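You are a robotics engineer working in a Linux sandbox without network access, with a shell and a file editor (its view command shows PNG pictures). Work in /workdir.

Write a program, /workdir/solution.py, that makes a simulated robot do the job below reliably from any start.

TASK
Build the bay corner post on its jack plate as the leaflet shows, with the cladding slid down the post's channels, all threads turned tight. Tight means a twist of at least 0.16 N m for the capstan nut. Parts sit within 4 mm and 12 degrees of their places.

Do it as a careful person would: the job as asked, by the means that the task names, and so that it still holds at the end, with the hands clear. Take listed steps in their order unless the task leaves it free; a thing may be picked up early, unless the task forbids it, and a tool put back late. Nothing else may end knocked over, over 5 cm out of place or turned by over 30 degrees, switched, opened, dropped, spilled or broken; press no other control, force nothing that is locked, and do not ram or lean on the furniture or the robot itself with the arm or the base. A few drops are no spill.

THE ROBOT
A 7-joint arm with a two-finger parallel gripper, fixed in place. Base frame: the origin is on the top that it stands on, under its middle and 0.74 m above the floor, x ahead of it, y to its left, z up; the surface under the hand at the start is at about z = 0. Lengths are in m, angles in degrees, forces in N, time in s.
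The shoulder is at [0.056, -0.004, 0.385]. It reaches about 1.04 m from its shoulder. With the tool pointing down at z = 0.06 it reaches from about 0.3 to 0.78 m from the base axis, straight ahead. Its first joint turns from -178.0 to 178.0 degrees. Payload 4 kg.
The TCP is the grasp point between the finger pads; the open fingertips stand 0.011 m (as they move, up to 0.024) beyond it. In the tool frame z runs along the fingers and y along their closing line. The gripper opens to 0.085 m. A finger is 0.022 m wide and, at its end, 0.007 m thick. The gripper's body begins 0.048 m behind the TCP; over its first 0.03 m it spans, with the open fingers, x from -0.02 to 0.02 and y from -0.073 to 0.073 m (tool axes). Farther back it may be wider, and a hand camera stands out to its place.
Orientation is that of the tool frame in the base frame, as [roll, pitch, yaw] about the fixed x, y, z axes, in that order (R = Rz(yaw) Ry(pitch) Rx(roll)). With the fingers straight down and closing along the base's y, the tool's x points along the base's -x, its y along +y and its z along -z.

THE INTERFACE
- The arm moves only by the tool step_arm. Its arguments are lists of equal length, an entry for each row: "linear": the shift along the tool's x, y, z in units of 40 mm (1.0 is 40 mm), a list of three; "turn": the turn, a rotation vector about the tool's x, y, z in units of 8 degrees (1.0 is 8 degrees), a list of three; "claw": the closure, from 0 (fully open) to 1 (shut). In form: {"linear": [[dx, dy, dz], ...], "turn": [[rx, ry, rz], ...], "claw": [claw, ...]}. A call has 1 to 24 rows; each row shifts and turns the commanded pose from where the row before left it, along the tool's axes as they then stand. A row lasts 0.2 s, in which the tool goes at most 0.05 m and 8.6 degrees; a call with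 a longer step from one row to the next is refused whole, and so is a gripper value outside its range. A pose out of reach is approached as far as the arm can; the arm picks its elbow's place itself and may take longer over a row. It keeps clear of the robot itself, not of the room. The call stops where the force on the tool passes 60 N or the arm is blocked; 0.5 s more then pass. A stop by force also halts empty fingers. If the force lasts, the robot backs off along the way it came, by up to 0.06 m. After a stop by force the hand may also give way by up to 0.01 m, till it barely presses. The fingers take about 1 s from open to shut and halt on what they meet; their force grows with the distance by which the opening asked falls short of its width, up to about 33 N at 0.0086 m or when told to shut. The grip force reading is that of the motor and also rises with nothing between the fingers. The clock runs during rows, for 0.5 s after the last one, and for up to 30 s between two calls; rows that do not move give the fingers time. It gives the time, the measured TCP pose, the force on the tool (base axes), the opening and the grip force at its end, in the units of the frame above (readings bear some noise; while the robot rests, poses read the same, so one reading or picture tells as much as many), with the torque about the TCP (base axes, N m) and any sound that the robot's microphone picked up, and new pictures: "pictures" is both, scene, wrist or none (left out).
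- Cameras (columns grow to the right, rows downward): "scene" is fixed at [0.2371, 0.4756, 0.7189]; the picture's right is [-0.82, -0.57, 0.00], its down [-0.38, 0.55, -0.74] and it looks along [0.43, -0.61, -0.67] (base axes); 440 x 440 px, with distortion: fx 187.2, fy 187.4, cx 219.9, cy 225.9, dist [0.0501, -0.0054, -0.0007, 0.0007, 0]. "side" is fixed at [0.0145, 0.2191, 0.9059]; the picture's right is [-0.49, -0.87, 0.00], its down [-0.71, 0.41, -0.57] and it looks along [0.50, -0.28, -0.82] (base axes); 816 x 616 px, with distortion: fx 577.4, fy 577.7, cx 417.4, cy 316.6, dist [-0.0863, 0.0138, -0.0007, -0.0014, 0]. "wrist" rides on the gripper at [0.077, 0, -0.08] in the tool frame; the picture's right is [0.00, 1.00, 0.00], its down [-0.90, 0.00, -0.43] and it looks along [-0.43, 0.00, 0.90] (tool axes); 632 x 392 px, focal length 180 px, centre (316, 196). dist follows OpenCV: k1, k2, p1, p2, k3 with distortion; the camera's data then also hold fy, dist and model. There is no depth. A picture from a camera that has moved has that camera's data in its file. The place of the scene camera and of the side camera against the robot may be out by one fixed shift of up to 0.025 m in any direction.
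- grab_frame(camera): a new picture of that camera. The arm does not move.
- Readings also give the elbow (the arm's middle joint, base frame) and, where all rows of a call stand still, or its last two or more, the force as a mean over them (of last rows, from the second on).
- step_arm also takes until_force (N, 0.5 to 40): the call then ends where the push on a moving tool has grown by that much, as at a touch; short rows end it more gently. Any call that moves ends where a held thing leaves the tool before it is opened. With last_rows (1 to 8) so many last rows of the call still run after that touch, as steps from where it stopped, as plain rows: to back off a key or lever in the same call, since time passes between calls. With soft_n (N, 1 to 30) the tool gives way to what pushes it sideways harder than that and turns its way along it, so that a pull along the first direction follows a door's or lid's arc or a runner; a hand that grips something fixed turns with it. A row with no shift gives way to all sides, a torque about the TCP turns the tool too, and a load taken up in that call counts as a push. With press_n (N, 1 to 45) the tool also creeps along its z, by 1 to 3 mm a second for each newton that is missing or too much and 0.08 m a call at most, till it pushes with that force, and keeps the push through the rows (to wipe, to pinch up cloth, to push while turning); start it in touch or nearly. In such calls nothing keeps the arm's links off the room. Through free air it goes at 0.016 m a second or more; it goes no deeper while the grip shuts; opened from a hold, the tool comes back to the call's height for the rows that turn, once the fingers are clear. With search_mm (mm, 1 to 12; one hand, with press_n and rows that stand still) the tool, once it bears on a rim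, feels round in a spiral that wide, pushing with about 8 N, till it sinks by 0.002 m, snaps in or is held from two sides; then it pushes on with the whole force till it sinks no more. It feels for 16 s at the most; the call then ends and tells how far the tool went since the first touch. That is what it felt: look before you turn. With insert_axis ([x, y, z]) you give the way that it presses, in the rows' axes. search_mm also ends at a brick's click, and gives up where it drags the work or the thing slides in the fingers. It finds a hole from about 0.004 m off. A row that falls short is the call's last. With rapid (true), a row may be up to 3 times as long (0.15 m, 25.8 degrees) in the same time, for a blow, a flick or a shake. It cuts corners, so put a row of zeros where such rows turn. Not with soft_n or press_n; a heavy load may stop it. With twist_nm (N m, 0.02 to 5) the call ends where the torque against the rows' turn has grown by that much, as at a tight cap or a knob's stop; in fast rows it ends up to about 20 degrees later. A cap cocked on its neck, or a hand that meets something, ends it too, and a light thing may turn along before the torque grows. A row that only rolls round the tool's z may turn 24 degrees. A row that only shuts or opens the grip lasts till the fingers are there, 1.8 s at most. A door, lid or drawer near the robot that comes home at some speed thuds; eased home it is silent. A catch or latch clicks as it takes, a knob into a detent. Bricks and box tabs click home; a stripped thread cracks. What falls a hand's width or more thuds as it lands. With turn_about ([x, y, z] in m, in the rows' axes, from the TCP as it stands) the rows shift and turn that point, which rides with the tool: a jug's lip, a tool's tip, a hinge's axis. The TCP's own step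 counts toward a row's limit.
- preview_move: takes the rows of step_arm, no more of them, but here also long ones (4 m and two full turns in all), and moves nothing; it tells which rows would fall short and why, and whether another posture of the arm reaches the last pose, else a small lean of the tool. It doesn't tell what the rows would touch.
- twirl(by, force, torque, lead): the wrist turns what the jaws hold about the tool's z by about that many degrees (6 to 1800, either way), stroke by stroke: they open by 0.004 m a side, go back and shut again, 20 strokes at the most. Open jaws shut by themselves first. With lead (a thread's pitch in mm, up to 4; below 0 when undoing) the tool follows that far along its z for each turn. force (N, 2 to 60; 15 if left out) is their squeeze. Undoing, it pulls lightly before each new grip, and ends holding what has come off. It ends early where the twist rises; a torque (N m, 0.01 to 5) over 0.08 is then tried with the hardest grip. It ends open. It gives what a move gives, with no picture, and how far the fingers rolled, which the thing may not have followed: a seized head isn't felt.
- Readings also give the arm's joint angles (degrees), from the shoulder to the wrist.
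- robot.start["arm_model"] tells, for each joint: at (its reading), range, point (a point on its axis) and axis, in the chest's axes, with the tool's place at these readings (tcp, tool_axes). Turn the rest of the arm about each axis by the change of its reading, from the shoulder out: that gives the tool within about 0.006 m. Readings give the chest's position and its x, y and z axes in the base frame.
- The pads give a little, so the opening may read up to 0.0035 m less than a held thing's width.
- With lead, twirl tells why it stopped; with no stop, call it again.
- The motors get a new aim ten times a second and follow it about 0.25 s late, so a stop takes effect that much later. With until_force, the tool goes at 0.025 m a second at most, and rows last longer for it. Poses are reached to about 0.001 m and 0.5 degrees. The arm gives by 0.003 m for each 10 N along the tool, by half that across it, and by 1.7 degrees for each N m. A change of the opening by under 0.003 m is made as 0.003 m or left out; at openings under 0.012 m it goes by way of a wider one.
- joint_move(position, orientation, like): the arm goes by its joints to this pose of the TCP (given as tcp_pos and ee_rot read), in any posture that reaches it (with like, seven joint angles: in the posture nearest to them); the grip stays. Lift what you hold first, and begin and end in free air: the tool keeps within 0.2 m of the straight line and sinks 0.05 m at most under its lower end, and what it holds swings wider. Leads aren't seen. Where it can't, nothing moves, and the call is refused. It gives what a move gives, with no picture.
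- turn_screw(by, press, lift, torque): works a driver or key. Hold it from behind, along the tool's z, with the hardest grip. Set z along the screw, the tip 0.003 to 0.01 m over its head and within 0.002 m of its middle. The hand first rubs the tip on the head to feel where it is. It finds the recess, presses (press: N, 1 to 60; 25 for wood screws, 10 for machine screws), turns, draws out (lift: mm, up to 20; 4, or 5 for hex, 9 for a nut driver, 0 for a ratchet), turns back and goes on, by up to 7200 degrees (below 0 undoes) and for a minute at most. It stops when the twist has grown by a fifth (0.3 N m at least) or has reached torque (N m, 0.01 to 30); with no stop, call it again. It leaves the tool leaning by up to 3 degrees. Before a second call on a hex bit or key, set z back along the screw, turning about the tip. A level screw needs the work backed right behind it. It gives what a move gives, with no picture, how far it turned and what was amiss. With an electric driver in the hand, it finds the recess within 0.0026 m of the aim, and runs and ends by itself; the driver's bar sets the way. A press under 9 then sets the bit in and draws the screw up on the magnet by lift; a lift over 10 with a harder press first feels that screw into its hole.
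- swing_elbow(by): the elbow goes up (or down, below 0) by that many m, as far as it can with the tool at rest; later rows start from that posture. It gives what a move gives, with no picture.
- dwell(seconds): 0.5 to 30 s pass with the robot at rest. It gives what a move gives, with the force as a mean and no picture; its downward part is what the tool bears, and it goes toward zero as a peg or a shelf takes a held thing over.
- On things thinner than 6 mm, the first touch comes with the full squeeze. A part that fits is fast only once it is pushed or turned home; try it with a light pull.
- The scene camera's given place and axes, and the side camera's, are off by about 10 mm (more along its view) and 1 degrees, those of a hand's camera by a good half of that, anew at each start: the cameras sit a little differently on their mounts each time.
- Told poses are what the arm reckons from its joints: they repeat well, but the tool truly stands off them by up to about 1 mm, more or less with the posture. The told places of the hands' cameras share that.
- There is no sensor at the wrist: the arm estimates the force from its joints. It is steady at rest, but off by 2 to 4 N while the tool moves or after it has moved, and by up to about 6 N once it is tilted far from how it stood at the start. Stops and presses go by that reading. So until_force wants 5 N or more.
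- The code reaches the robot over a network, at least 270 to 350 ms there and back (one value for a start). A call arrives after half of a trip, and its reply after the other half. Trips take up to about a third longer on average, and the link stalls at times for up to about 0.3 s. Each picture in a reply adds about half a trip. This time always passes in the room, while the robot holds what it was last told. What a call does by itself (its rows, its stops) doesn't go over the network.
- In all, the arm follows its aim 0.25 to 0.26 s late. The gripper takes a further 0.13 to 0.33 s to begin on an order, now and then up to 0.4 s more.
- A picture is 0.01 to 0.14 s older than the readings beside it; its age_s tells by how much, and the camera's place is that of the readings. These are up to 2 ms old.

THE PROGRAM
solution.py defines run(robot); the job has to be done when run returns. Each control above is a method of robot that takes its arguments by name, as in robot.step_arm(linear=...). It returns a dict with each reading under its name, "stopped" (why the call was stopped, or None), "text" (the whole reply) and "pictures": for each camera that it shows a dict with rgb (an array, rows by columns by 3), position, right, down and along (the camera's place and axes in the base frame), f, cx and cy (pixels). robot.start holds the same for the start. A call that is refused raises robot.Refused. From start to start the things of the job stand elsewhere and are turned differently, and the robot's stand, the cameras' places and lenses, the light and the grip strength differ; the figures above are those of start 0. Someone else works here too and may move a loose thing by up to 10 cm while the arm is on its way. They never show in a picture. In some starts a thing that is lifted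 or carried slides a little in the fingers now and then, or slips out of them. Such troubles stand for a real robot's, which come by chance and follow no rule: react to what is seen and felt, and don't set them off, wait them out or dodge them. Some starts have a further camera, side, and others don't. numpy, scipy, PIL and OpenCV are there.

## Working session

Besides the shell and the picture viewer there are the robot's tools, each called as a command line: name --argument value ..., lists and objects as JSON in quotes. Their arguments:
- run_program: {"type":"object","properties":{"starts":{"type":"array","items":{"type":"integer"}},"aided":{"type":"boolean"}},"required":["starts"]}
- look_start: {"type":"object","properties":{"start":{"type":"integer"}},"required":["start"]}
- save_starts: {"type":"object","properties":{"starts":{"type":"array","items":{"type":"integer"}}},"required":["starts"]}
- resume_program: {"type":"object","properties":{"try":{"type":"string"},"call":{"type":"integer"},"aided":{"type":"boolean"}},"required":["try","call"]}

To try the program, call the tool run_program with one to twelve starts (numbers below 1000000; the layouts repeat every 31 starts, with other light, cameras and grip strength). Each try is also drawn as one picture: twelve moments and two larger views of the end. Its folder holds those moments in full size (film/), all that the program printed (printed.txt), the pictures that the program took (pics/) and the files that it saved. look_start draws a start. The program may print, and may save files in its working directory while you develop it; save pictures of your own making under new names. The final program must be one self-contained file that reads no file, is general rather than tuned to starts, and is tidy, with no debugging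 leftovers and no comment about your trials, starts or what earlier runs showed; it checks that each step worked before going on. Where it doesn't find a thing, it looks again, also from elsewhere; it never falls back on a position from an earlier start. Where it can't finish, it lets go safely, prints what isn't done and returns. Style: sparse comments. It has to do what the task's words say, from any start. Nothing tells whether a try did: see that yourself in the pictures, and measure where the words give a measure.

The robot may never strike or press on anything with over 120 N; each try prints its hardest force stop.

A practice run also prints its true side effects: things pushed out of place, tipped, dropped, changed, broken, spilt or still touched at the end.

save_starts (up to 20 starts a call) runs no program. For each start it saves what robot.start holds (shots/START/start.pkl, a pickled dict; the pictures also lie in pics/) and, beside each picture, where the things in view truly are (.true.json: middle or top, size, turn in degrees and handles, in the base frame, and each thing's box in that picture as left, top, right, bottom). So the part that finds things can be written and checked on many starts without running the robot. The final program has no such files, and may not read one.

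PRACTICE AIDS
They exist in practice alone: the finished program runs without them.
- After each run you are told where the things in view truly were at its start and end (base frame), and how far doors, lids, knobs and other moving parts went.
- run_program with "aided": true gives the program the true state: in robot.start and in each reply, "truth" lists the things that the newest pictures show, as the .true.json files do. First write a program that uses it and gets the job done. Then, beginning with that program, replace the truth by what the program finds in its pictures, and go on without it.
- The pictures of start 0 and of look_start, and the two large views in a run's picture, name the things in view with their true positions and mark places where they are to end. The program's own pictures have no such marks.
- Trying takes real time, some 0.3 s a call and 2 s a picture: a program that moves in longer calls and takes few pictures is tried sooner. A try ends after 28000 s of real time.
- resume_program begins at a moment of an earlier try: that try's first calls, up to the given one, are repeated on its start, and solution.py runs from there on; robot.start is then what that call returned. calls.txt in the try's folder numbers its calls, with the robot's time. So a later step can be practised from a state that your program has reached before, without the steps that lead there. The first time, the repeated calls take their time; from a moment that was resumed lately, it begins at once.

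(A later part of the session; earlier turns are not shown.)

```bash
cd /workdir; cat src/a_geometry* src/b_shapes* src/c_arm*
```

```text
"""Builds the bay corner post on its jack plate: nut, washer, foot, post, cover, adaptors, head.

Everything is located with the wrist camera, by fitting edge models of the parts to its pictures.
Poses are 4x4 matrices in metres; angles are in degrees.
"""
import itertools
from collections import namedtuple
from functools import lru_cache

import cv2
import numpy as np
from scipy.ndimage import gaussian_filter
from scipy.spatial import ConvexHull
from scipy.spatial.transform import Rotation

MM = 0.001
UP = np.array([0.0, 0.0, 1.0])
FLIP = np.diag([1.0, -1.0, -1.0])
MAST = np.array([-0.06, 0.16])


class Trouble(Exception):
    pass


class Lost(Trouble):
    """A part is not where it was thought to be."""

    def __init__(self, part, why):
        super().__init__(f"the {part.kind} {why}")
        self.part = part


# ---------------------------------------------------------------- geometry

def rot(degrees):
    return cv2.Rodrigues(np.radians(np.asarray(degrees, float)))[0]


def rotvec(R):
    return np.degrees(Rotation.from_matrix(R).as_rotvec())


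def rot_z(degrees):
    return rot([0, 0, degrees])


def frame(p=(0, 0, 0), R=np.eye(3)):
    T = np.eye(4)
    T[:3, :3], T[:3, 3] = R, p
    return T


def inv(T):
    return frame(-T[:3, :3].T @ T[:3, 3], T[:3, :3].T)


def apply(T, points):
    return np.asarray(points) @ T[:3, :3].T + T[:3, 3]


def shifted(T, by):
    return frame(by) @ T


def raised(T, by):
    return shifted(T, UP * by)


def backed(T, by):
    return T @ frame([0, 0, -by])


def spun(T, degrees):
    return T @ frame(R=rot_z(degrees))


def swung(T, point, degrees):
    """T turned about a point by a rotation vector."""
    return frame(point, rot(degrees)) @ frame(-np.asarray(point)) @ T


def nudge(x):
    """A small motion from three shifts in mm and three turns in degrees."""
    return frame(np.asarray(x[:3]) * MM, rot(x[3:6]))


def norm(v):
    return np.linalg.norm(v, axis=-1)


def wrap(degrees, period=360.0):
    return (degrees + period / 2) % period - period / 2


def polar(r, degrees, z=0.0):
    return np.array([r * np.cos(np.radians(degrees)), r * np.sin(np.radians(degrees)), z])


def bearing(v):
    return np.degrees(np.arctan2(v[1], v[0]))


def tilt(T):
    return np.degrees(np.arccos(np.clip(T[2, 2], -1, 1)))


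def apart(A, B):
    return norm(A[:3, 3] - B[:3, 3]), norm(rotvec(A[:3, :3].T @ B[:3, :3]))


def between(A, B, step, turn=8.0):
    """Poses on the straight way from A to B, without A."""
    shift, spin = B[:3, 3] - A[:3, 3], rotvec(A[:3, :3].T @ B[:3, :3])
    n = int(max(1, np.ceil(norm(shift) / step), np.ceil(norm(spin) / turn)))
    return [frame(A[:3, 3] + s * shift, A[:3, :3] @ rot(s * spin)) for s in np.arange(1, n + 1) / n]


def hand_pose(p, heading, lean=0.0):
    """Fingers down, the camera's side towards heading, the fingers leaning that way."""
    return frame(p, rot_z(heading) @ rot([0, -lean, 0]) @ FLIP)


def rect(x0, x1, y0, y1):
    return np.array([[x0, y0], [x1, y0], [x1, y1], [x0, y1]], float)


def square(half):
    return rect(-half, half, -half, half)


def disc(r, n=16):
    return np.array([polar(r, a)[:2] for a in np.arange(n) * 360 / n])


def at_z(poly, z):
    return np.c_[poly, np.full(len(poly), float(z))]


def turned(poly, degrees):
    return np.asarray(poly, float) @ rot_z(degrees)[:2, :2].T


# ---------------------------------------------------------------- shapes

class Shape:
    """Edges to look for, and convex solids that hide and block. Built in mm, kept in m."""

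    def __init__(self, spacing=1.5):
        self.spacing = spacing
        self.points, self.tangents = np.zeros((0, 3)), np.zeros((0, 3))
        self.solids, self.corners, self.skin, self.core = [], np.zeros((0, 3)), np.zeros((0, 3)), np.zeros((0, 3))

    def add(self, points, tangents):
        self.points = np.r_[self.points, points * MM]
        self.tangents = np.r_[self.tangents, np.broadcast_to(tangents, points.shape)]

    def line(self, a, b, sparse=1.0):
        a, b = np.array(a, float), np.array(b, float)
        length = norm(b - a) - 1.6
        if length > 0:
            n = max(1, round(length / self.spacing / sparse))
            way = (b - a) / norm(b - a)
            self.add(a + np.outer(0.8 + (np.arange(n) + 0.5) / n * length, way), way)

    def path(self, poly, z):
        corners = at_z(poly, z)
        for a, b in zip(corners, corners[1:]):
            self.line(a, b)

    def loop(self, poly, z):
        self.path(np.r_[poly, poly[:1]], z)

    def circle(self, r, z, centre=(0, 0)):
        rim = disc(1, max(12, int(2 * np.pi * r / self.spacing)))
        self.add(at_z(rim * r + centre, z), at_z(turned(rim, 90), 0))

    def uprights(self, poly, z0, z1):
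        for x, y in poly:
            self.line([x, y, z0], [x, y, z1], sparse=2.5)

    def solid(self, poly, z0, z1, top=None):
        self.hull(np.r_[at_z(poly, z0), at_z(poly if top is None else top, z1)])

    def hull(self, corners):
        corners = np.asarray(corners) * MM
        hull = ConvexHull(corners)
        self.solids.append(np.unique(hull.equations.round(7), axis=0))
        self.corners = np.r_[self.corners, corners]
        self.core = np.r_[self.core, 0.7 * corners + 0.3 * corners.mean(0)]
        self.middle = (self.corners.min(0) + self.corners.max(0)) / 2
        self.radius = norm(self.corners - self.middle).max()
        sides = {tuple(sorted(pair)) for face in hull.simplices for pair in itertools.combinations(face, 2)}
        skin = np.concatenate([np.linspace(corners[i], corners[j], 2 + int(norm(corners[i] - corners[j]) / 0.012))
                               for i, j in sides])
        self.skin = np.r_[self.skin, skin[np.unique(np.round(skin / 0.004), axis=0, return_index=True)[1]]]

    def distance(self, points):
        """A lower bound of each point's distance from the solids; negative inside."""
        return np.min([(points @ s[:, :3].T + s[:, 3]).max(1) for s in self.solids], axis=0)

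    def hides(self, points, eye, grow=-0.0001):
        hidden = np.zeros(len(points), bool)
        for s in self.solids:
            a = points @ s[:, :3].T + s[:, 3] - grow
            b = s[:, :3] @ eye + s[:, 3] - grow
            t = a / np.where(np.abs(a - b) < 1e-12, 1e-12, a - b)
            enter = np.where(a > 0, np.where(b > 0, 2, t), 0).max(1)
            leave = np.where((a <= 0) & (b > 0), t, 1).min(1)
            hidden |= enter < leave
        return hidden


def plate_shape():
    s = Shape(2.0)
    s.loop(square(49.8), 7.7)
    s.solid(square(50), 0, 7.7)
    for side in range(0, 360, 90):
        s.circle(4, 8, turned([39, 39], side))
        s.path(turned([[52, -35.5], [67.5, -35.5], [67.5, 35.5], [52, 35.5]], side), 7)
        s.solid(turned(rect(50.5, 67.5, -35.5, 35.5), side), 0, 7)
    s.solid(disc(7, 8), 8, 59)
    return s


def nut_shape():
    s = Shape()
    for r, z in ((22, 16.2), (22, 1.5), (9.7, 18), (7.8, 16.2)):
        s.circle(r, z)
    s.solid(disc(22, 24), 1.5, 16.2)
    return s


def washer_shape():
    s = Shape()
    for r, z in ((18, 7.3), (18, 0.7), (8.5, 7.7)):
        s.circle(r, z)
    s.solid(disc(18, 24), 0.7, 7.3)
    return s


def foot_shape():
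    s = Shape()
    for half, z in ((40, 0), (40, 5), (16.5, 25), (13.5, 30)):
        s.loop(square(half), z)
    s.solid(square(40), 0, 5)
    s.solid(square(16.5), 5, 25)
    s.solid(square(16.5), 25, 30, square(13.5))
    return s


def head_shape():
    s = Shape()
    for half, z in ((13.5, 0), (16.5, 5), (40, 18), (40, 23)):
        s.loop(square(half), z)
    s.circle(16.8, 39.7)
    s.solid(square(13.5), 0, 5, square(16.5))
    s.solid(square(16.5), 5, 18)
    s.solid(square(40), 18, 23)
    s.solid(disc(16.8), 23, 39.7)
    return s


def post_shape():
    s = Shape()
    half = [[20, 9], [24.5, 9], [24.5, 5], [27, 5], [27, 12], [20, 12], [20, 20]]
    face = np.r_[np.multiply(half[::-1], [1, -1]), half]
    s.loop(square(17), 110)
    s.solid(square(20), 0, 110)
    for side in range(0, 360, 90):
        s.path(turned(face, side), 110)
        s.path(turned(face, side), 0)
        s.uprights(turned([[27, 12], [27, -12], [27, 5], [27, -5], [20, 20]], side), 0, 110)
        for sign in (1, -1):
            s.solid(turned(rect(20, 27, 9 * sign, 12 * sign), side), 0, 110)
            s.solid(turned(rect(24.5, 27, 5 * sign, 9 * sign), side), 0, 110)
    return s


def add_rib(s, side):
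    """The T-rib of a cladding part, tapered at both ends; the frame is the post's."""
    tip = turned([[27.5, 2], [23, 2], [23, 5], [21.5, 5], [21.5, -5], [23, -5], [23, -2], [27.5, -2]], side)
    s.path(tip, 110)
    s.path(tip, 0)
    s.uprights(turned([[20.6, 8.4], [20.6, -8.4]], side), 6, 104)
    end, full = turned(rect(21.5, 23, -5, 5), side), turned(rect(20.6, 23.9, -8.4, 8.4), side)
    s.hull(np.r_[at_z(end, 0), at_z(full, 6), at_z(full, 104), at_z(end, 110)])
    s.solid(turned(rect(23, 27.5, -2, 2), side), 0, 110)


def adaptor_shape():
    s = Shape()
    half = [[27.5, 2], [27.5, 27], [43, 27], [43, 23.5], [37.5, 23.5]]
    for z in (0, 110):
        s.path(np.r_[half, np.multiply(half[::-1], [1, -1])], z)
        for y0, y1 in ((-23.3, -9.7), (-6.9, 6.9), (9.7, 23.3)):
            s.loop(rect(30.2, 34.8, y0, y1), z)
    s.uprights(rect(27.5, 43, -27, 27), 0, 110)
    s.solid(rect(27.5, 37.5, -27, 27), 0, 110)
    s.solid(rect(37.5, 43, 23.5, 27), 0, 110)
    s.solid(rect(37.5, 43, -27, -23.5), 0, 110)
    add_rib(s, 0)
    return s


def cover_shape():
    s = Shape()
    for side, mirror in ((0, np.eye(2)), (90, np.eye(2)[::-1])):
        for z in (0, 110):
            s.path([[27.5, 27.5], [27.5, 2]] @ mirror, z)
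            s.path([[27.5, -2], [27.5, -27], [37.5, -27], [37.5, 27.5]] @ mirror, z)
            s.loop(rect(30, 35, -24.2, 0) @ mirror, z)
            s.loop(rect(30, 35, 2.5, 26.5) @ mirror, z)
        s.uprights([[27.5, -27], [37.5, -27]] @ mirror, 0, 110)
        s.solid(rect(27.5, 37.5, -27, 27.5) @ mirror, 0, 110)
        add_rib(s, side)
    s.solid(np.r_[[[0, 0]], disc(10)[:5]] + 27.5, 0, 110)
    return s


def leaflet_shape():
    s = Shape(6.0)
    face = [[-210, 0, 4], [210, 0, 4], [210, 150, 264], [-210, 150, 264]]
    for a, b in zip(face, face[1:] + face[:1]):
        s.line(a, b)
    s.hull(face + [[x, y, 0] for x in (-210, 210) for y in (0, 193)])
    return s


def finger_reach(gap):
    """How far the fingertips stand beyond the TCP at this opening."""
    return 0.011 + np.sqrt(0.0571**2 - (gap / 2 - 0.005) ** 2) - np.sqrt(0.0571**2 - 0.0375**2)


@lru_cache(None)
def hand_shape(gap_mm, with_camera=True):
    s = Shape()
    y, tip = gap_mm / 2, finger_reach(gap_mm * MM) / MM
    for sign in (1, -1):
        s.solid(rect(-11, 11, sign * y, sign * (y + 9)), tip - 38, tip, rect(-11, 11, sign * y, sign * (y + 7)))
        s.solid(rect(-20, 20, sign * 5, sign * max(y + 33, 62)), -100, tip - 36,
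                rect(-20, 20, sign * (y + 1), sign * (y + 33)))
    s.solid(rect(-20, 20, -45, 45), -90, -48)
    s.solid(disc(44, 10), -200, -82)
    s.solid(rect(-60, -35, -20, 20), -132, -82)
    if with_camera:
        s.solid(rect(40, 102, -18, 18), -128, -80)
        s.solid(rect(30, 80, -48, 48), -185, -132)
    return s


def stand_shape():
    s = Shape()
    s.solid(rect(-100, 123, -131, 218), 0, 105)
    s.solid(disc(85, 12) + [56, -4], 105, 470)
    s.solid(disc(58, 12) + MAST / MM, 105, 130)
    s.solid(disc(44, 12) + MAST / MM, 130, 900)
    return s


SHAPES = {"stand": stand_shape(), "leaflet": leaflet_shape(), "plate": plate_shape(), "nut": nut_shape(),
          "washer": washer_shape(), "foot": foot_shape(), "post": post_shape(), "cover": cover_shape(),
          "adaptor": adaptor_shape(), "head": head_shape()}
PERIOD = {"plate": 90, "nut": 0, "washer": 0, "foot": 90, "post": 90, "cover": 360, "adaptor": 360, "head": 90,
          "leaflet": 360}


class Thing:
    def __init__(self, kind, pose=None):
        self.kind, self.pose = kind, pose
        self.shape = SHAPES[kind]
        self.dimmest_lying = -np.inf

    @property
    def middle(self):
        return apply(self.pose, self.shape.middle)

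    @property
    def corners(self):
        return apply(self.pose, self.shape.corners)

    def distance(self, shape, pose):
        T = inv(self.pose) @ pose
        rough = norm(apply(T, shape.middle) - self.shape.middle) - shape.radius - self.shape.radius
        if rough > 0.05:
            return rough
        return min(self.shape.distance(apply(T, shape.skin)).min(),
                   shape.distance(apply(inv(T), self.shape.skin)).min())

    def hides(self, points, eye, grow=-0.0001):
        return self.shape.hides(apply(inv(self.pose), points), apply(inv(self.pose), eye), grow)


# ---------------------------------------------------------------- arm

class Kinematics:
    UPPER, FORE, HAND = 0.4208, 0.3143, 0.3095

    def __init__(self, start):
        model = start["arm_model"]
        chest = frame(start["chest position"], np.array(start["chest axes"]).T)
        self.at, self.range = np.array(model["at"], float), np.array(model["range"], float)
        self.points = apply(chest, model["point"])
        self.axes = np.array(model["axis"]) @ chest[:3, :3].T
        self.axes /= norm(self.axes)[:, None]
        self.tool = chest @ frame(model["tcp"], rot(rotvec(np.array(model["tool_axes"]).T)))
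        self.shoulder = np.r_[self.points[0, :2], self.points[1, 2]]

    def forward(self, q):
        """The tool's pose, and a point on each joint's axis."""
        T, points = np.eye(4), []
        for p, axis, turn in zip(self.points, self.axes, q - self.at):
            points.append(apply(T, p))
            R = rot(axis * turn)
            T = T @ frame(p - R @ p, R)
        return T @ self.tool, np.array(points)

    def solve(self, T, spare=5.0):
        """Joint angles for a tool pose, with the elbow as high as the joints' ranges allow; or None."""
        d = T[:3, 3] - self.HAND * T[:3, 2] - self.shoulder
        a, b, c = self.UPPER, self.FORE, norm(d)
        if not 0.2 < c < a + b - 0.008:
            return None
        lift = np.degrees(np.arccos(d[2] / c) - np.arccos((a * a + c * c - b * b) / (2 * a * c)))
        bend = 180 - np.degrees(np.arccos((a * a + b * b - c * c) / (2 * a * b)))
        for swivel in (0, 8, -8, 16, -16, 24, -24):
            upper = rot(d / c * swivel) @ rot_z(bearing(d)) @ rot([0, lift, 0])
            wrist = (upper @ rot([0, bend, 0])).T @ T[:3, :3] @ rot_z(180)
            q = np.r_[self.angles(upper, bearing(d)), bend, self.angles(wrist, 0)] * [1, 1, -1, 1, -1, 1, -1]
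            limbs = np.linspace(upper[:, 2] * a, [np.zeros(3), d], 10) + self.shoulder
            if (np.all((q > self.range[:, 0] + spare) & (q < self.range[:, 1] - spare))
                    and np.all(norm(limbs[..., :2] - MAST) > [0.1, 0.135])):
                return q
        return None

    @staticmethod
    def angles(R, near):
        """R as turns about z, y and z, the first within a quarter turn of near."""
        first = near + (wrap(bearing(R[:, 2]) - near, 180) if norm(R[:2, 2]) > 0.02 else 0)
        rest = rot_z(-first) @ R
        return first, np.degrees(np.arctan2(rest[0, 2], rest[2, 2])), np.degrees(np.arctan2(rest[1, 0], rest[1, 1]))


class Arm:
    def __init__(self, robot):
        self.robot, self.kin = robot, Kinematics(robot.start)
        self.claw = 0.0
        self.read(robot.start)

    def read(self, reply, aim=None):
        self.reply, self.stopped = reply, reply["stopped"]
        self.pose = frame(reply["tcp_pos"], Rotation.from_euler("xyz", reply["ee_rot"], degrees=True).as_matrix())
        self.joints, self.gap = np.array(reply["joint angles"], float), reply["finger_gap"]
        self.force = np.array(reply["wrist_force"])
        on_aim = aim is not None and not self.stopped and np.all(np.less(apart(aim, self.pose), (0.003, 1.5)))
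        self.aim = aim if on_aim else self.pose

    def follow(self, poses, **options):
        """Runs through the poses; False if the arm was stopped."""
        for i in range(0, len(poses), 24):
            chain = [self.aim] + poses[i:i + 24]
            steps = [inv(a) @ b for a, b in zip(chain, chain[1:])]
            self.read(self.robot.step_arm(linear=[(s[:3, 3] / 0.04).tolist() for s in steps],
                                          turn=[(rotvec(s[:3, :3]) / 8).tolist() for s in steps],
                                          claw=[self.claw] * len(steps), **options), chain[-1])
            if self.stopped:
                return False
        return True

    def line(self, T, step=0.03, **options):
        return self.follow(between(self.aim, T, step), **options)

    def settle(self, T, point=(0, 0, 0)):
        """Trims the aim until this point of the tool truly stands where T puts it."""
        for _ in range(5):
            miss, spin = apply(T, point) - apply(self.pose, point), rotvec(T[:3, :3] @ self.pose[:3, :3].T)
            if norm(miss[:2]) < 0.0005 and norm(spin) < 0.6:
                return
            self.line(shifted(swung(self.aim, apply(self.aim, point), spin * (norm(spin) > 0.4)), miss * [0.7, 0.7, 0]))

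    def swing(self, T, q):
        angles = Rotation.from_matrix(T[:3, :3]).as_euler("xyz", degrees=True)
        self.read(self.robot.joint_move(position=T[:3, 3].tolist(), orientation=angles.tolist(), like=q.tolist()), T)
        return not self.stopped

    def open_to(self, gap):
        self.claw = float(np.clip(1 - gap / 0.085, 0, 1))
        self.follow([self.aim])
```

```bash
cd /workdir; cat src/d_eye* src/e_finder*
```

```text
# ---------------------------------------------------------------- camera

NOMINAL_MOUNT = frame([0.0768, 0.0, -0.0805], rot([0, -25.49, 0]) @ rot_z(90))


def sample(image, uv, how=cv2.INTER_LINEAR):
    uv = uv.astype(np.float32)
    return cv2.remap(image, uv[..., 0], uv[..., 1], how)


def gradients(image):
    return [cv2.Scharr(image, -1, dx, 1 - dx, scale=1 / 32) for dx in (1, 0)]


def edge_field(gx, gy, grain):
    """Cosine and sine of twice the gradient's direction, fading where it is weak."""
    xx, yy, xy = (np.einsum("ijk,ijk->ij", a, b) for a, b in ((gx, gx), (gy, gy), (gx, gy)))
    return np.dstack([xx - yy, 2 * xy]) / (xx + yy + (3 * grain + 1.5) ** 2)[..., None]


class View:
    """A wrist picture with the tool's pose and what the hand hides in it."""

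    def __init__(self, picture, gap):
        self.rgb = cv2.GaussianBlur(picture["rgb"].astype(np.float32), (0, 0), 0.6)
        self.f, self.centre = picture["f"], np.array([picture["cx"], picture["cy"]]) - 0.5
        self.size = np.array(self.rgb.shape[1::-1])
        axes = np.array([picture[k] for k in ("right", "down", "along")]).T
        self.tool = frame(picture["position"], rot(rotvec(axes))) @ inv(NOMINAL_MOUNT)
        self.hand = hand_shape(round(gap / MM), False)
        self.gx, self.gy = gradients(self.rgb)
        self.grain = max(0.5, float(np.median(norm(self.gx[:len(self.gx) // 2]))))
        self.field = edge_field(self.gx, self.gy, self.grain)
        self.mask = None, None

    def uncovered(self, camera, blocker):
        """1 where the picture doesn't show this shape or thing, from a camera with this pose in the same frame."""
        uv = np.dstack(np.meshgrid(*(np.arange(3.5, n, 8) for n in self.size)))
        rays = np.dstack([(uv - self.centre) / self.f, np.ones(uv.shape[:2])]).reshape(-1, 3)
        hidden = blocker.hides(apply(camera, rays), camera[:3, 3], 0.004).reshape(uv.shape[:2])
        return cv2.resize(np.float32(~hidden), tuple(self.size.tolist()))

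    def clear(self, mount):
        """1 where the picture shows the room, 0 on the hand and at the border."""
        if self.mask[0] is not mount:
            self.mask = mount, np.pad(self.uncovered(mount, self.hand)[3:-3, 3:-3], 3)
        return self.mask[1]

    def pixels(self, points):
        return self.centre + self.f * points[..., :2] / np.maximum(points[..., 2:], 1e-3)

    def edges(self, uv, normal, reach):
        """Along each normal: the offset of the likeliest edge, its weight and its signed contrast."""
        offsets = np.arange(-reach - 0.5, reach + 0.51, 0.25)
        at = uv[:, None] + normal[:, None] * offsets[:, None]
        slope = (sample(self.gx, at, cv2.INTER_CUBIC) * normal[:, None, :1]
                 + sample(self.gy, at, cv2.INTER_CUBIC) * normal[:, None, 1:])
        g = norm(slope)
        inner = g[:, 2:-2]
        peaks = (inner >= g[:, 1:-3]) & (inner > g[:, 3:-1])
        merit = peaks * np.sqrt(inner) * np.exp(-0.7 * (offsets[2:-2] / reach) ** 2)
        rows, k = np.arange(len(uv)), merit.argmax(1) + 2
        low, top, high = g[rows, k - 2], g[rows, k], g[rows, k + 2]
        offset = offsets[k] + np.clip(0.25 * (high - low) / np.maximum(2 * top - low - high, 1e-6), -0.25, 0.25)
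        weight = (merit.max(1) > 0) * top**2 / (top**2 + (4 * self.grain + 2) ** 2)
        contrast = slope[rows, k].sum(1) / (sample(self.rgb, at[rows, k][:, None])[:, 0].sum(1) + 10)
        return offset, weight, np.clip(3 * contrast, -1, 1)


class Sight:
    """The edge points of a shape that one view can see."""

    def __init__(self, view, camera, shape, pose, others=()):
        self.view, self.shape = view, shape
        T = inv(camera) @ pose
        uv = view.pixels(apply(T, shape.points))
        along = view.pixels(apply(T, shape.points + shape.tangents * MM)) - uv
        keep = np.nonzero(np.all((uv > 4) & (uv < view.size - 5), axis=1) & (apply(T, shape.points)[:, 2] > 0.02)
                          & (norm(along) > 0.2 * view.f * MM / norm(apply(T, shape.middle))))[0]
        blockers = [(shape, pose, -0.0001), (view.hand, view.tool, 0.0015)]
        for blocker, where, grow in blockers + [(t.shape, t.pose, -0.0001) for t in others]:
            if len(keep):
                local = inv(where)
                keep = keep[~blocker.hides(apply(local @ pose, shape.points[keep]), apply(local, camera[:3, 3]), grow)]
        self.points, self.tangents = shape.points[keep], shape.tangents[keep]

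    def __len__(self):
        return len(self.points)

    def project(self, T):
        uv = self.view.pixels(apply(T, self.points))
        along = self.view.pixels(apply(T, self.points + self.tangents * MM)) - uv
        return uv, along[:, ::-1] * [-1, 1] / (norm(along)[:, None] + 1e-9)

    def match(self, T, reach):
        uv, self.normal = self.project(T)
        offset, self.weight, self.contrast = self.view.edges(uv, self.normal, reach)
        self.found = uv + self.normal * offset[:, None]

    def misses(self, T, bleed):
        """Pixels from the found edges; bright faces bleed a little over their outline."""
        return ((self.view.pixels(apply(T, self.points)) - self.found) * self.normal).sum(1) - bleed * self.contrast


def adjust(sights, place, sigma, reaches):
    """Robust least squares on edges. place(x) gives the shape's pose in each camera; x has the prior 0 +- sigma."""
    sigma = np.r_[sigma, 0.2]
    x = np.zeros(len(sigma))

    def misses(x):
        return np.concatenate([s.misses(T, x[-1] - 0.1) for s, T in zip(sights, place(x))])

    for reach in reaches:
        for s, T in zip(sights, place(x)):
            s.match(T, reach)
        weight = np.concatenate([s.weight for s in sights])
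        r = misses(x)
        J = np.array([(misses(x + 0.01 * e) - r) / 0.01 for e in np.eye(len(x))]).T
        dx = np.zeros(len(x))
        for _ in range(5):
            w = weight / (1 + ((r + J @ dx) / (0.3 * reach)) ** 2) ** 2 / 0.5**2
            H = J.T @ (J * w[:, None]) + np.diag(sigma**-2.0)
            dx = -np.linalg.solve(H, J.T @ (w * r) + x / sigma**2)
        x = x + dx
    return x, np.mean(weight * np.exp(-(misses(x) / 0.6) ** 2))


class Eye:
    def __init__(self):
        self.mount = NOMINAL_MOUNT

    def camera(self, view):
        return view.tool @ self.mount

    def sights(self, shape, pose, views, others):
        sights = [Sight(v, self.camera(v), shape, pose, others) for v in views]
        return [s for s in sights if len(s) >= 12]

    def fit(self, shape, pose, views, sigma, others=(), reaches=(3, 2, 1.5, 1.2, 1.2), pivot=None):
        """The pose that suits the views best, and the share of its edges that were found. sigma is in base axes."""
        sights = self.sights(shape, pose, views, others)
        if not sights:
            return pose, 0.0
        pivot = frame(apply(pose, shape.middle) if pivot is None else pivot)
        cameras = [inv(self.camera(s.view)) for s in sights]

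        def moved(x):
            return pivot @ nudge(x) @ inv(pivot) @ pose

        x, quality = adjust(sights, lambda x: [c @ moved(x) for c in cameras], sigma, reaches)
        return moved(x), quality

    def search(self, shape, poses, views, span, step, others=(), axes=((1, 0, 0), (0, 1, 0))):
        """Tries each pose on a grid of shifts; gives the best placing and its score."""
        ticks = np.arange(-round(span / step), round(span / step) + 1) * step
        shifts = np.array(list(itertools.product(ticks, ticks))) @ np.array(axes, float)
        best = (poses[0], -1.0)
        for pose in poses:
            total, count = np.zeros(len(shifts)), 0
            for s in self.sights(shape, pose, views, others):
                T = inv(self.camera(s.view))
                every = slice(None, None, 1 + len(s) // 160)
                normal = s.project(T @ pose)[1][every]
                points = apply(T @ pose, s.points[every]).astype(np.float32)
                field = sample(s.view.field, s.view.pixels(points + (shifts @ T[:3, :3].T).astype(np.float32)[:, None]))
                total += field[..., 0] @ (normal[:, 0] ** 2 - normal[:, 1] ** 2) + field[..., 1] @ (2 * normal.prod(1))
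                count += len(normal)
            if count and total.max() / (count + 20) > best[1]:
                best = (shifted(pose, shifts[total.argmax()]), total.max() / (count + 20))
        return best

    def calibrate(self, plate, views, span):
        """Finds how the camera sits on the hand, from views of the plate at several headings; False if it can't."""
        heights = np.linspace(-0.5, 0.5, 9) * span
        fits, guesses = [], [raised(spun(plate.pose, turn), height) for turn in (-3, 0, 3) for height in heights]
        for view in views:
            pose, _ = self.search(plate.shape, guesses, [view], span, 0.002)
            fits.append(self.fit(plate.shape, pose, [view], [5, 5, 8, 1, 1, 3], reaches=(4, 3, 2, 1.5, 1.2)))
        least = max([0.3] + [0.65 * quality for _, quality in fits])
        seen = [(v, inv(self.camera(v)) @ pose) for v, (pose, quality) in zip(views, fits) if quality > least]
        if len(seen) < 5:
            return False

        # The unknowns: the mount (6), the plate's place and turn (3), and the arm's own error in each view (6).
        def place(x):
            pose, mount = plate.pose @ nudge([x[6], x[7], 0, 0, 0, x[8]]), self.mount @ nudge(x)
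            return [inv(v.tool @ nudge(x[9 + 6 * i:]) @ mount) @ pose for i, (v, _) in enumerate(seen)]

        def corners(poses):
            return np.ravel([v.pixels(apply(T, plate.shape.corners[:8])) for (v, _), T in zip(seen, poses)])

        sigma = np.r_[8, 8, 12, 1, 1, 1, 20, 20, 5, np.tile([0.2, 0.2, 0.3, 0.03, 0.03, 0.03], len(seen))]
        x = np.zeros(len(sigma))
        for _ in range(3):
            r = corners(place(x)) - corners([T for _, T in seen])
            J = np.array([(corners(place(x + 0.01 * e)) - corners(place(x))) / 0.01 for e in np.eye(len(x))]).T
            x -= np.linalg.solve(J.T @ J / 0.3**2 + np.diag(sigma**-2.0), J.T @ r / 0.3**2 + x / sigma**2)
        mount = self.mount @ nudge(x)
        sights = [Sight(v, v.tool @ mount, plate.shape, v.tool @ mount @ T) for v, T in seen]
        x[9:] = 0
        dx, quality = adjust(sights, lambda d: place(x + d[:-1]), sigma, (2, 1.5, 1.2, 1.2))
        x += dx[:-1]
        if quality > 0.45:
            self.mount = self.mount @ nudge(x)
            plate.pose = plate.pose @ nudge([x[6], x[7], 0, 0, 0, x[8]])
        return quality > 0.45


# ---------------------------------------------------------------- finding things

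PROFILES = ("post", "cover", "adaptor")
# How far a part may tip when it falls over, and towards which heading in its own frame.
FALLS = {"post": [(90, 0), (90, 45)], "adaptor": [(90, 0), (90, 90), (90, 180)], "cover": [(90, 0), (90, 225)],
         "head": [(34, 0), (180, 0)], "foot": [(137, 0), (180, 0)]}
# Logarithms of red over green, blue over green and brightness, against the bench's: lowest and highest.
COLOURS = {"foot": ((0.4, 3), (-1, 1), (-3, 3)), "head": ((-1, 0), (0.12, 2), (-3, 3)),
           "nut": ((0.1, 1), (-3, -0.1), (-3, 3)), "washer": ((-0.05, 0.2), (-0.03, 0.2), (-3, 0)),
           "cover": ((-0.05, 0.2), (-0.05, 0.2), (-3, -0.1)), "post": ((0.04, 0.28), (-0.16, 0.15), (-0.7, 3)),
           "adaptor": ((0.05, 0.28), (-0.16, 0.15), (-0.3, 3))}
# Heights of what a fallen part may have landed on: the bench or the plate, and other parts.
LOW, HIGH = (0, 0.008), (0.018, 0.03, 0.045)
# How freely a pose is fitted: the spread of its six coordinates, and the reach in pixels of each round.
FLAT = [3, 3, 0.3, 0.05, 0.05, 4], (2.5, 2, 1.5, 1.2, 1.2)
UPRIGHT = [2, 2, 2, 2, 2, 2], (2.5, 2, 1.5, 1.2, 1.2)
ASKEW = [4, 4, 4, 5, 5, 5], (5, 3, 2, 1.5, 1.2, 1.2)


def resting(shape, R):
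    """A shape turned by R, with its middle over the origin and its lowest corner on the bench."""
    return frame([*-(R @ shape.middle)[:2], -(shape.corners @ R[2]).min()], R)


def rests(kind, lifts=()):
    """How a part stands; with lifts, also how it lies, on supports of these heights."""
    turns = [np.eye(3)] + [rot([0, tip, 0]) @ rot_z(-heading) for tip, heading in FALLS.get(kind, ()) if lifts]
    return [raised(resting(SHAPES[kind], R), lift) for lift in lifts or (0,) for R in turns]


def either_end(kind, pose):
    """A part's pose, and for a profile that lies also the same with its ends exchanged."""
    if tilt(pose) < 45 or kind not in PROFILES:
        return [pose]
    return [pose, pose @ swung(frame(), [0, 0, 0.055], polar(180, 45 if kind == "cover" else 0))]


def same_way_up(part, pose):
    """Tells the ends of a newly found profile apart: one that topples lies with its top away from where it fell."""
    if part.pose is None:
        return pose
    axis = part.pose[:3, 2]
    towards = axis + axis[2] * (apply(pose, part.shape.middle) - part.middle) * [30, 30, 0]
    return max(either_end(part.kind, pose), key=lambda P: P[:3, 2] @ towards)


class Chart:
    """Edge directions on level planes over a patch of the bench, pooled over several views."""

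    def __init__(self, eye, views, origin, half_x, half_y, cell=0.002):
        self.eye, self.views, self.origin, self.cell = eye, views, origin, cell
        xs, ys = (np.arange(-half, half, cell) for half in (half_x, half_y))
        self.cells = np.dstack([*np.meshgrid(xs, ys), np.zeros((len(ys), len(xs)))]).astype(np.float32)
        self.layers = {}

    def layer(self, z):
        if z not in self.layers:
            total, weights = 0, 0.3
            for view in self.views:
                T = (inv(self.eye.camera(view)) @ raised(self.origin, z)).astype(np.float32)
                points = apply(T, self.cells)
                uv = view.pixels(points)
                weight = sample(view.clear(self.eye.mount), uv) * np.minimum(1.5, 0.16 / (points**2).sum(2))
                total = total + edge_field(*gradients(sample(view.rgb, uv)), view.grain) * weight[..., None]
                weights = weights + weight[..., None]
            self.layers[z] = cv2.GaussianBlur((total / weights).astype(np.float32), (0, 0), 0.6)
        return self.layers[z]

    def score(self, shape, pose, top):
        points, tangents = apply(pose, shape.points[top]), shape.tangents[top] @ pose[:3, :3].T
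        double = -(tangents[:, 0] + 1j * tangents[:, 1]) ** 2
        reach = int(shape.radius / self.cell) + 2
        column, row = (np.round(points[:, :2] / self.cell).astype(int) + reach).T
        levels = np.round(points[:, 2] / 0.004)
        score = 0
        for level in np.unique(levels):
            kernel, here = np.zeros((2 * reach + 1,) * 2, complex), levels == level
            np.add.at(kernel, (row[here], column[here]), double[here])
            for channel, part in zip(cv2.split(self.layer(level * 0.004)), (kernel.real, kernel.imag)):
                score = score + cv2.filter2D(channel, -1, part, borderType=cv2.BORDER_CONSTANT)
        return score / len(points)

    def propose(self, kind, rest, count, taken=(), yaws=None):
        """The likeliest places for a part that rests in this way, away from the things in taken."""
        shape = SHAPES[kind]
        up = rest[2, :3]
        top = (np.abs(shape.tangents @ up) < 0.65) & ~shape.hides(shape.points + up * 0.0025, up * 9, 0.0005)
        period = PERIOD[kind] if tilt(rest) < 1 else 360
        poses = [frame(R=rot_z(yaw)) @ rest for yaw in yaws or range(0, max(period, 1), 5)]
        best, which = np.full(self.cells.shape[:2], -1.0), np.zeros(self.cells.shape[:2], int)
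        for i, pose in enumerate(poses):
            score = self.score(shape, pose, top)
            which[score > best] = i
            best = np.maximum(best, score)
        for thing in taken:
            middles = apply(inv(thing.pose) @ self.origin, self.cells + UP * apply(rest, shape.middle)[2])
            best[thing.shape.distance(middles.reshape(-1, 3)).reshape(best.shape) < 0.003] = -1
        for _ in range(count):
            peak = np.unravel_index(best.argmax(), best.shape)
            yield best[peak], self.origin @ shifted(poses[which[peak]], self.cells[peak])
            best[norm(self.cells - self.cells[peak]) < 7 * self.cell] = -1


def tint(eye, thing, views, others):
    """A thing's colour against the bench's, as in COLOURS."""
    basis = np.array([[1, -1, 0], [0, -1, 1], [1 / 3] * 3]).T
    ring = np.array([polar(r, a) for r in (0.07, 0.1, 0.13) for a in range(0, 360, 15)]) + thing.middle * [1, 1, 0]

    def colours(view, points, blockers):
        camera = eye.camera(view)
        uv = view.pixels(apply(inv(camera), points))[None]
        keep = sample(view.clear(eye.mount), uv)[0] > 0.9
        for blocker in blockers:
            keep &= ~blocker.hides(points, camera[:3, 3])
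        return np.log(sample(view.rgb, uv)[0][keep] + 8) @ basis

    core = apply(thing.pose, thing.shape.core)
    pairs = [(colours(v, core, others), colours(v, ring, others + [thing])) for v in views]
    tints = [np.median(own, 0) - np.median(bench, 0) for own, bench in pairs if min(len(own), len(bench)) >= 5]
    return np.median(tints, axis=0) if tints else np.zeros(3)


def best_views(eye, thing, views, others, count=4):
    """The views that show the thing largest and most completely."""
    def distance(view):
        return norm(eye.camera(view)[:3, 3] - thing.middle)

    def worth(view):
        return len(Sight(view, eye.camera(view), thing.shape, thing.pose, others)) / distance(view)

    return sorted(sorted(views, key=distance)[:2 * count], key=worth)[-count:]


def judge(eye, part, pose, views, others, freedom=FLAT, leeway=0.08):
    """Fits a part to the views. Gives how well its edges and its colour agree, up to 1, and the pose."""
    thing = Thing(part.kind, pose)
    views = best_views(eye, thing, views, others)
    thing.pose, quality = eye.fit(thing.shape, pose, views, freedom[0], others, freedom[1])
    score = eye.search(thing.shape, [thing.pose], views, 0, 1, others)[1]
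    colour, (low, high) = tint(eye, thing, views, others), np.transpose(COLOURS[part.kind])
    if tilt(pose) > 60:
        low[2] = max(low[2], part.dimmest_lying)
    off = np.maximum(0, np.maximum(low - colour, colour - high)) / [1, 1, 4] / leeway
    return (quality + score) / 2 * np.exp(-off @ off), thing.pose


def leanings(eye, shape, guess, views, others):
    """The likeliest poses near a guess, for a part that may lean on something."""
    def best(poses, count):
        heights = [(P, lift - apply(P, shape.corners)[:, 2].min()) for P in poses for lift in (0, 0.006, 0.012)]
        found = ranked(eye.search(shape, [raised(P, h)], views, 0.016, 0.002, others)[::-1] for P, h in heights)
        return [pose for _, pose in found[:count]]

    def tipped(pose, axis, angles):
        return [swung(pose, apply(pose, shape.middle), axis * angle) for angle in angles]

    lying, slopes = abs(guess[2, 2]) < 0.5, (0, -4, 4, -8, 8, -13, 13, -18, 18, -24, 24)
    axis = guess[:3, 2 if lying else 1]
    rolled = best(tipped(guess, axis, range(0, 360, 6) if lying else slopes), 3)
    return best([P for pose in rolled for P in tipped(pose, np.cross(UP, axis), slopes)], 3)


def stripes(eye, view, others):
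    """How much edge, not of these things, runs in each of 60 directions about each block of 4 x 4 pixels."""
    free = np.min([view.clear(eye.mount)] + [view.uncovered(eye.camera(view), t) for t in others], axis=0) > 0.7
    way = np.round(np.degrees(np.arctan2(view.field[..., 1], view.field[..., 0])) / 6 + 30).astype(int) % 60
    counts = np.zeros((*((view.size[::-1] + 3) // 4), 60), np.float32)
    np.add.at(counts, (*(np.indices(way.shape) // 4), way), free * norm(view.field) ** 2)
    return np.sqrt(gaussian_filter(counts, (2.5, 2.5, 0.8), mode=("constant", "constant", "wrap")))


def rods(chart, others, count):
    """The likeliest middles and axes for a profile at any slant: its long edges all run one way."""
    spots = apply(chart.origin, chart.cells[::6, ::6].reshape(-1, 3))
    axes = np.array([polar(np.sqrt(1 - z * z), 137.508 * i, z) for i, z in enumerate(np.linspace(0, 1, 1500))])
    heights = 0.055 * axes[:, 2] + 0.025 * norm(axes[:, :2])
    scores = np.zeros((len(axes), len(spots)), np.float32)
    for view in chart.views:
        T, counts = inv(chart.eye.camera(view)), stripes(chart.eye, view, others)
        for axis, height, score in zip(axes, heights, scores):
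            points, run = apply(T, spots + UP * height + np.outer([-0.03, 0.03], axis)[:, None]), T[:3, :3] @ axis
            run = run[:2] * points[..., 2:] - points[..., :2] * run[2]
            way = np.round(np.degrees(np.arctan2(run[..., 1], run[..., 0])) / 3).astype(int) % 60
            column, row = np.moveaxis(np.clip(view.pixels(points), 0, view.size - 1).astype(int) // 4, -1, 0)
            score += counts[row, column, way].sum(0)
    for _ in range(count):
        i, k = np.unravel_index(scores.argmax(), scores.shape)
        yield spots[k] + UP * heights[i], axes[i]
        scores[np.ix_(np.abs(axes @ axes[i]) > 0.85, norm(spots - spots[k]) < 0.07)] = 0


def slants(kind, chart, others, count):
    """The likeliest poses for a profile that has one end on the bench and leans on something."""
    shape = SHAPES[kind]
    for middle, axis in rods(chart, others, count):
        slant = frame(middle, rot_z(bearing(axis)) @ rot([0, np.degrees(np.arccos(axis[2])), 0]))
        poses = [spun(slant, roll) @ frame(-shape.middle) for roll in range(0, PERIOD[kind], 6)]
        views = best_views(chart.eye, Thing(kind, poses[0]), chart.views, others)
        poses = [raised(P, lift - apply(P, shape.corners)[:, 2].min()) for P in poses for lift in LOW]
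        yield chart.eye.search(shape, poses, views, 0.042, 0.003, others)[0]


def ranked(pairs):
    return sorted(pairs, key=lambda pair: -pair[0])
```

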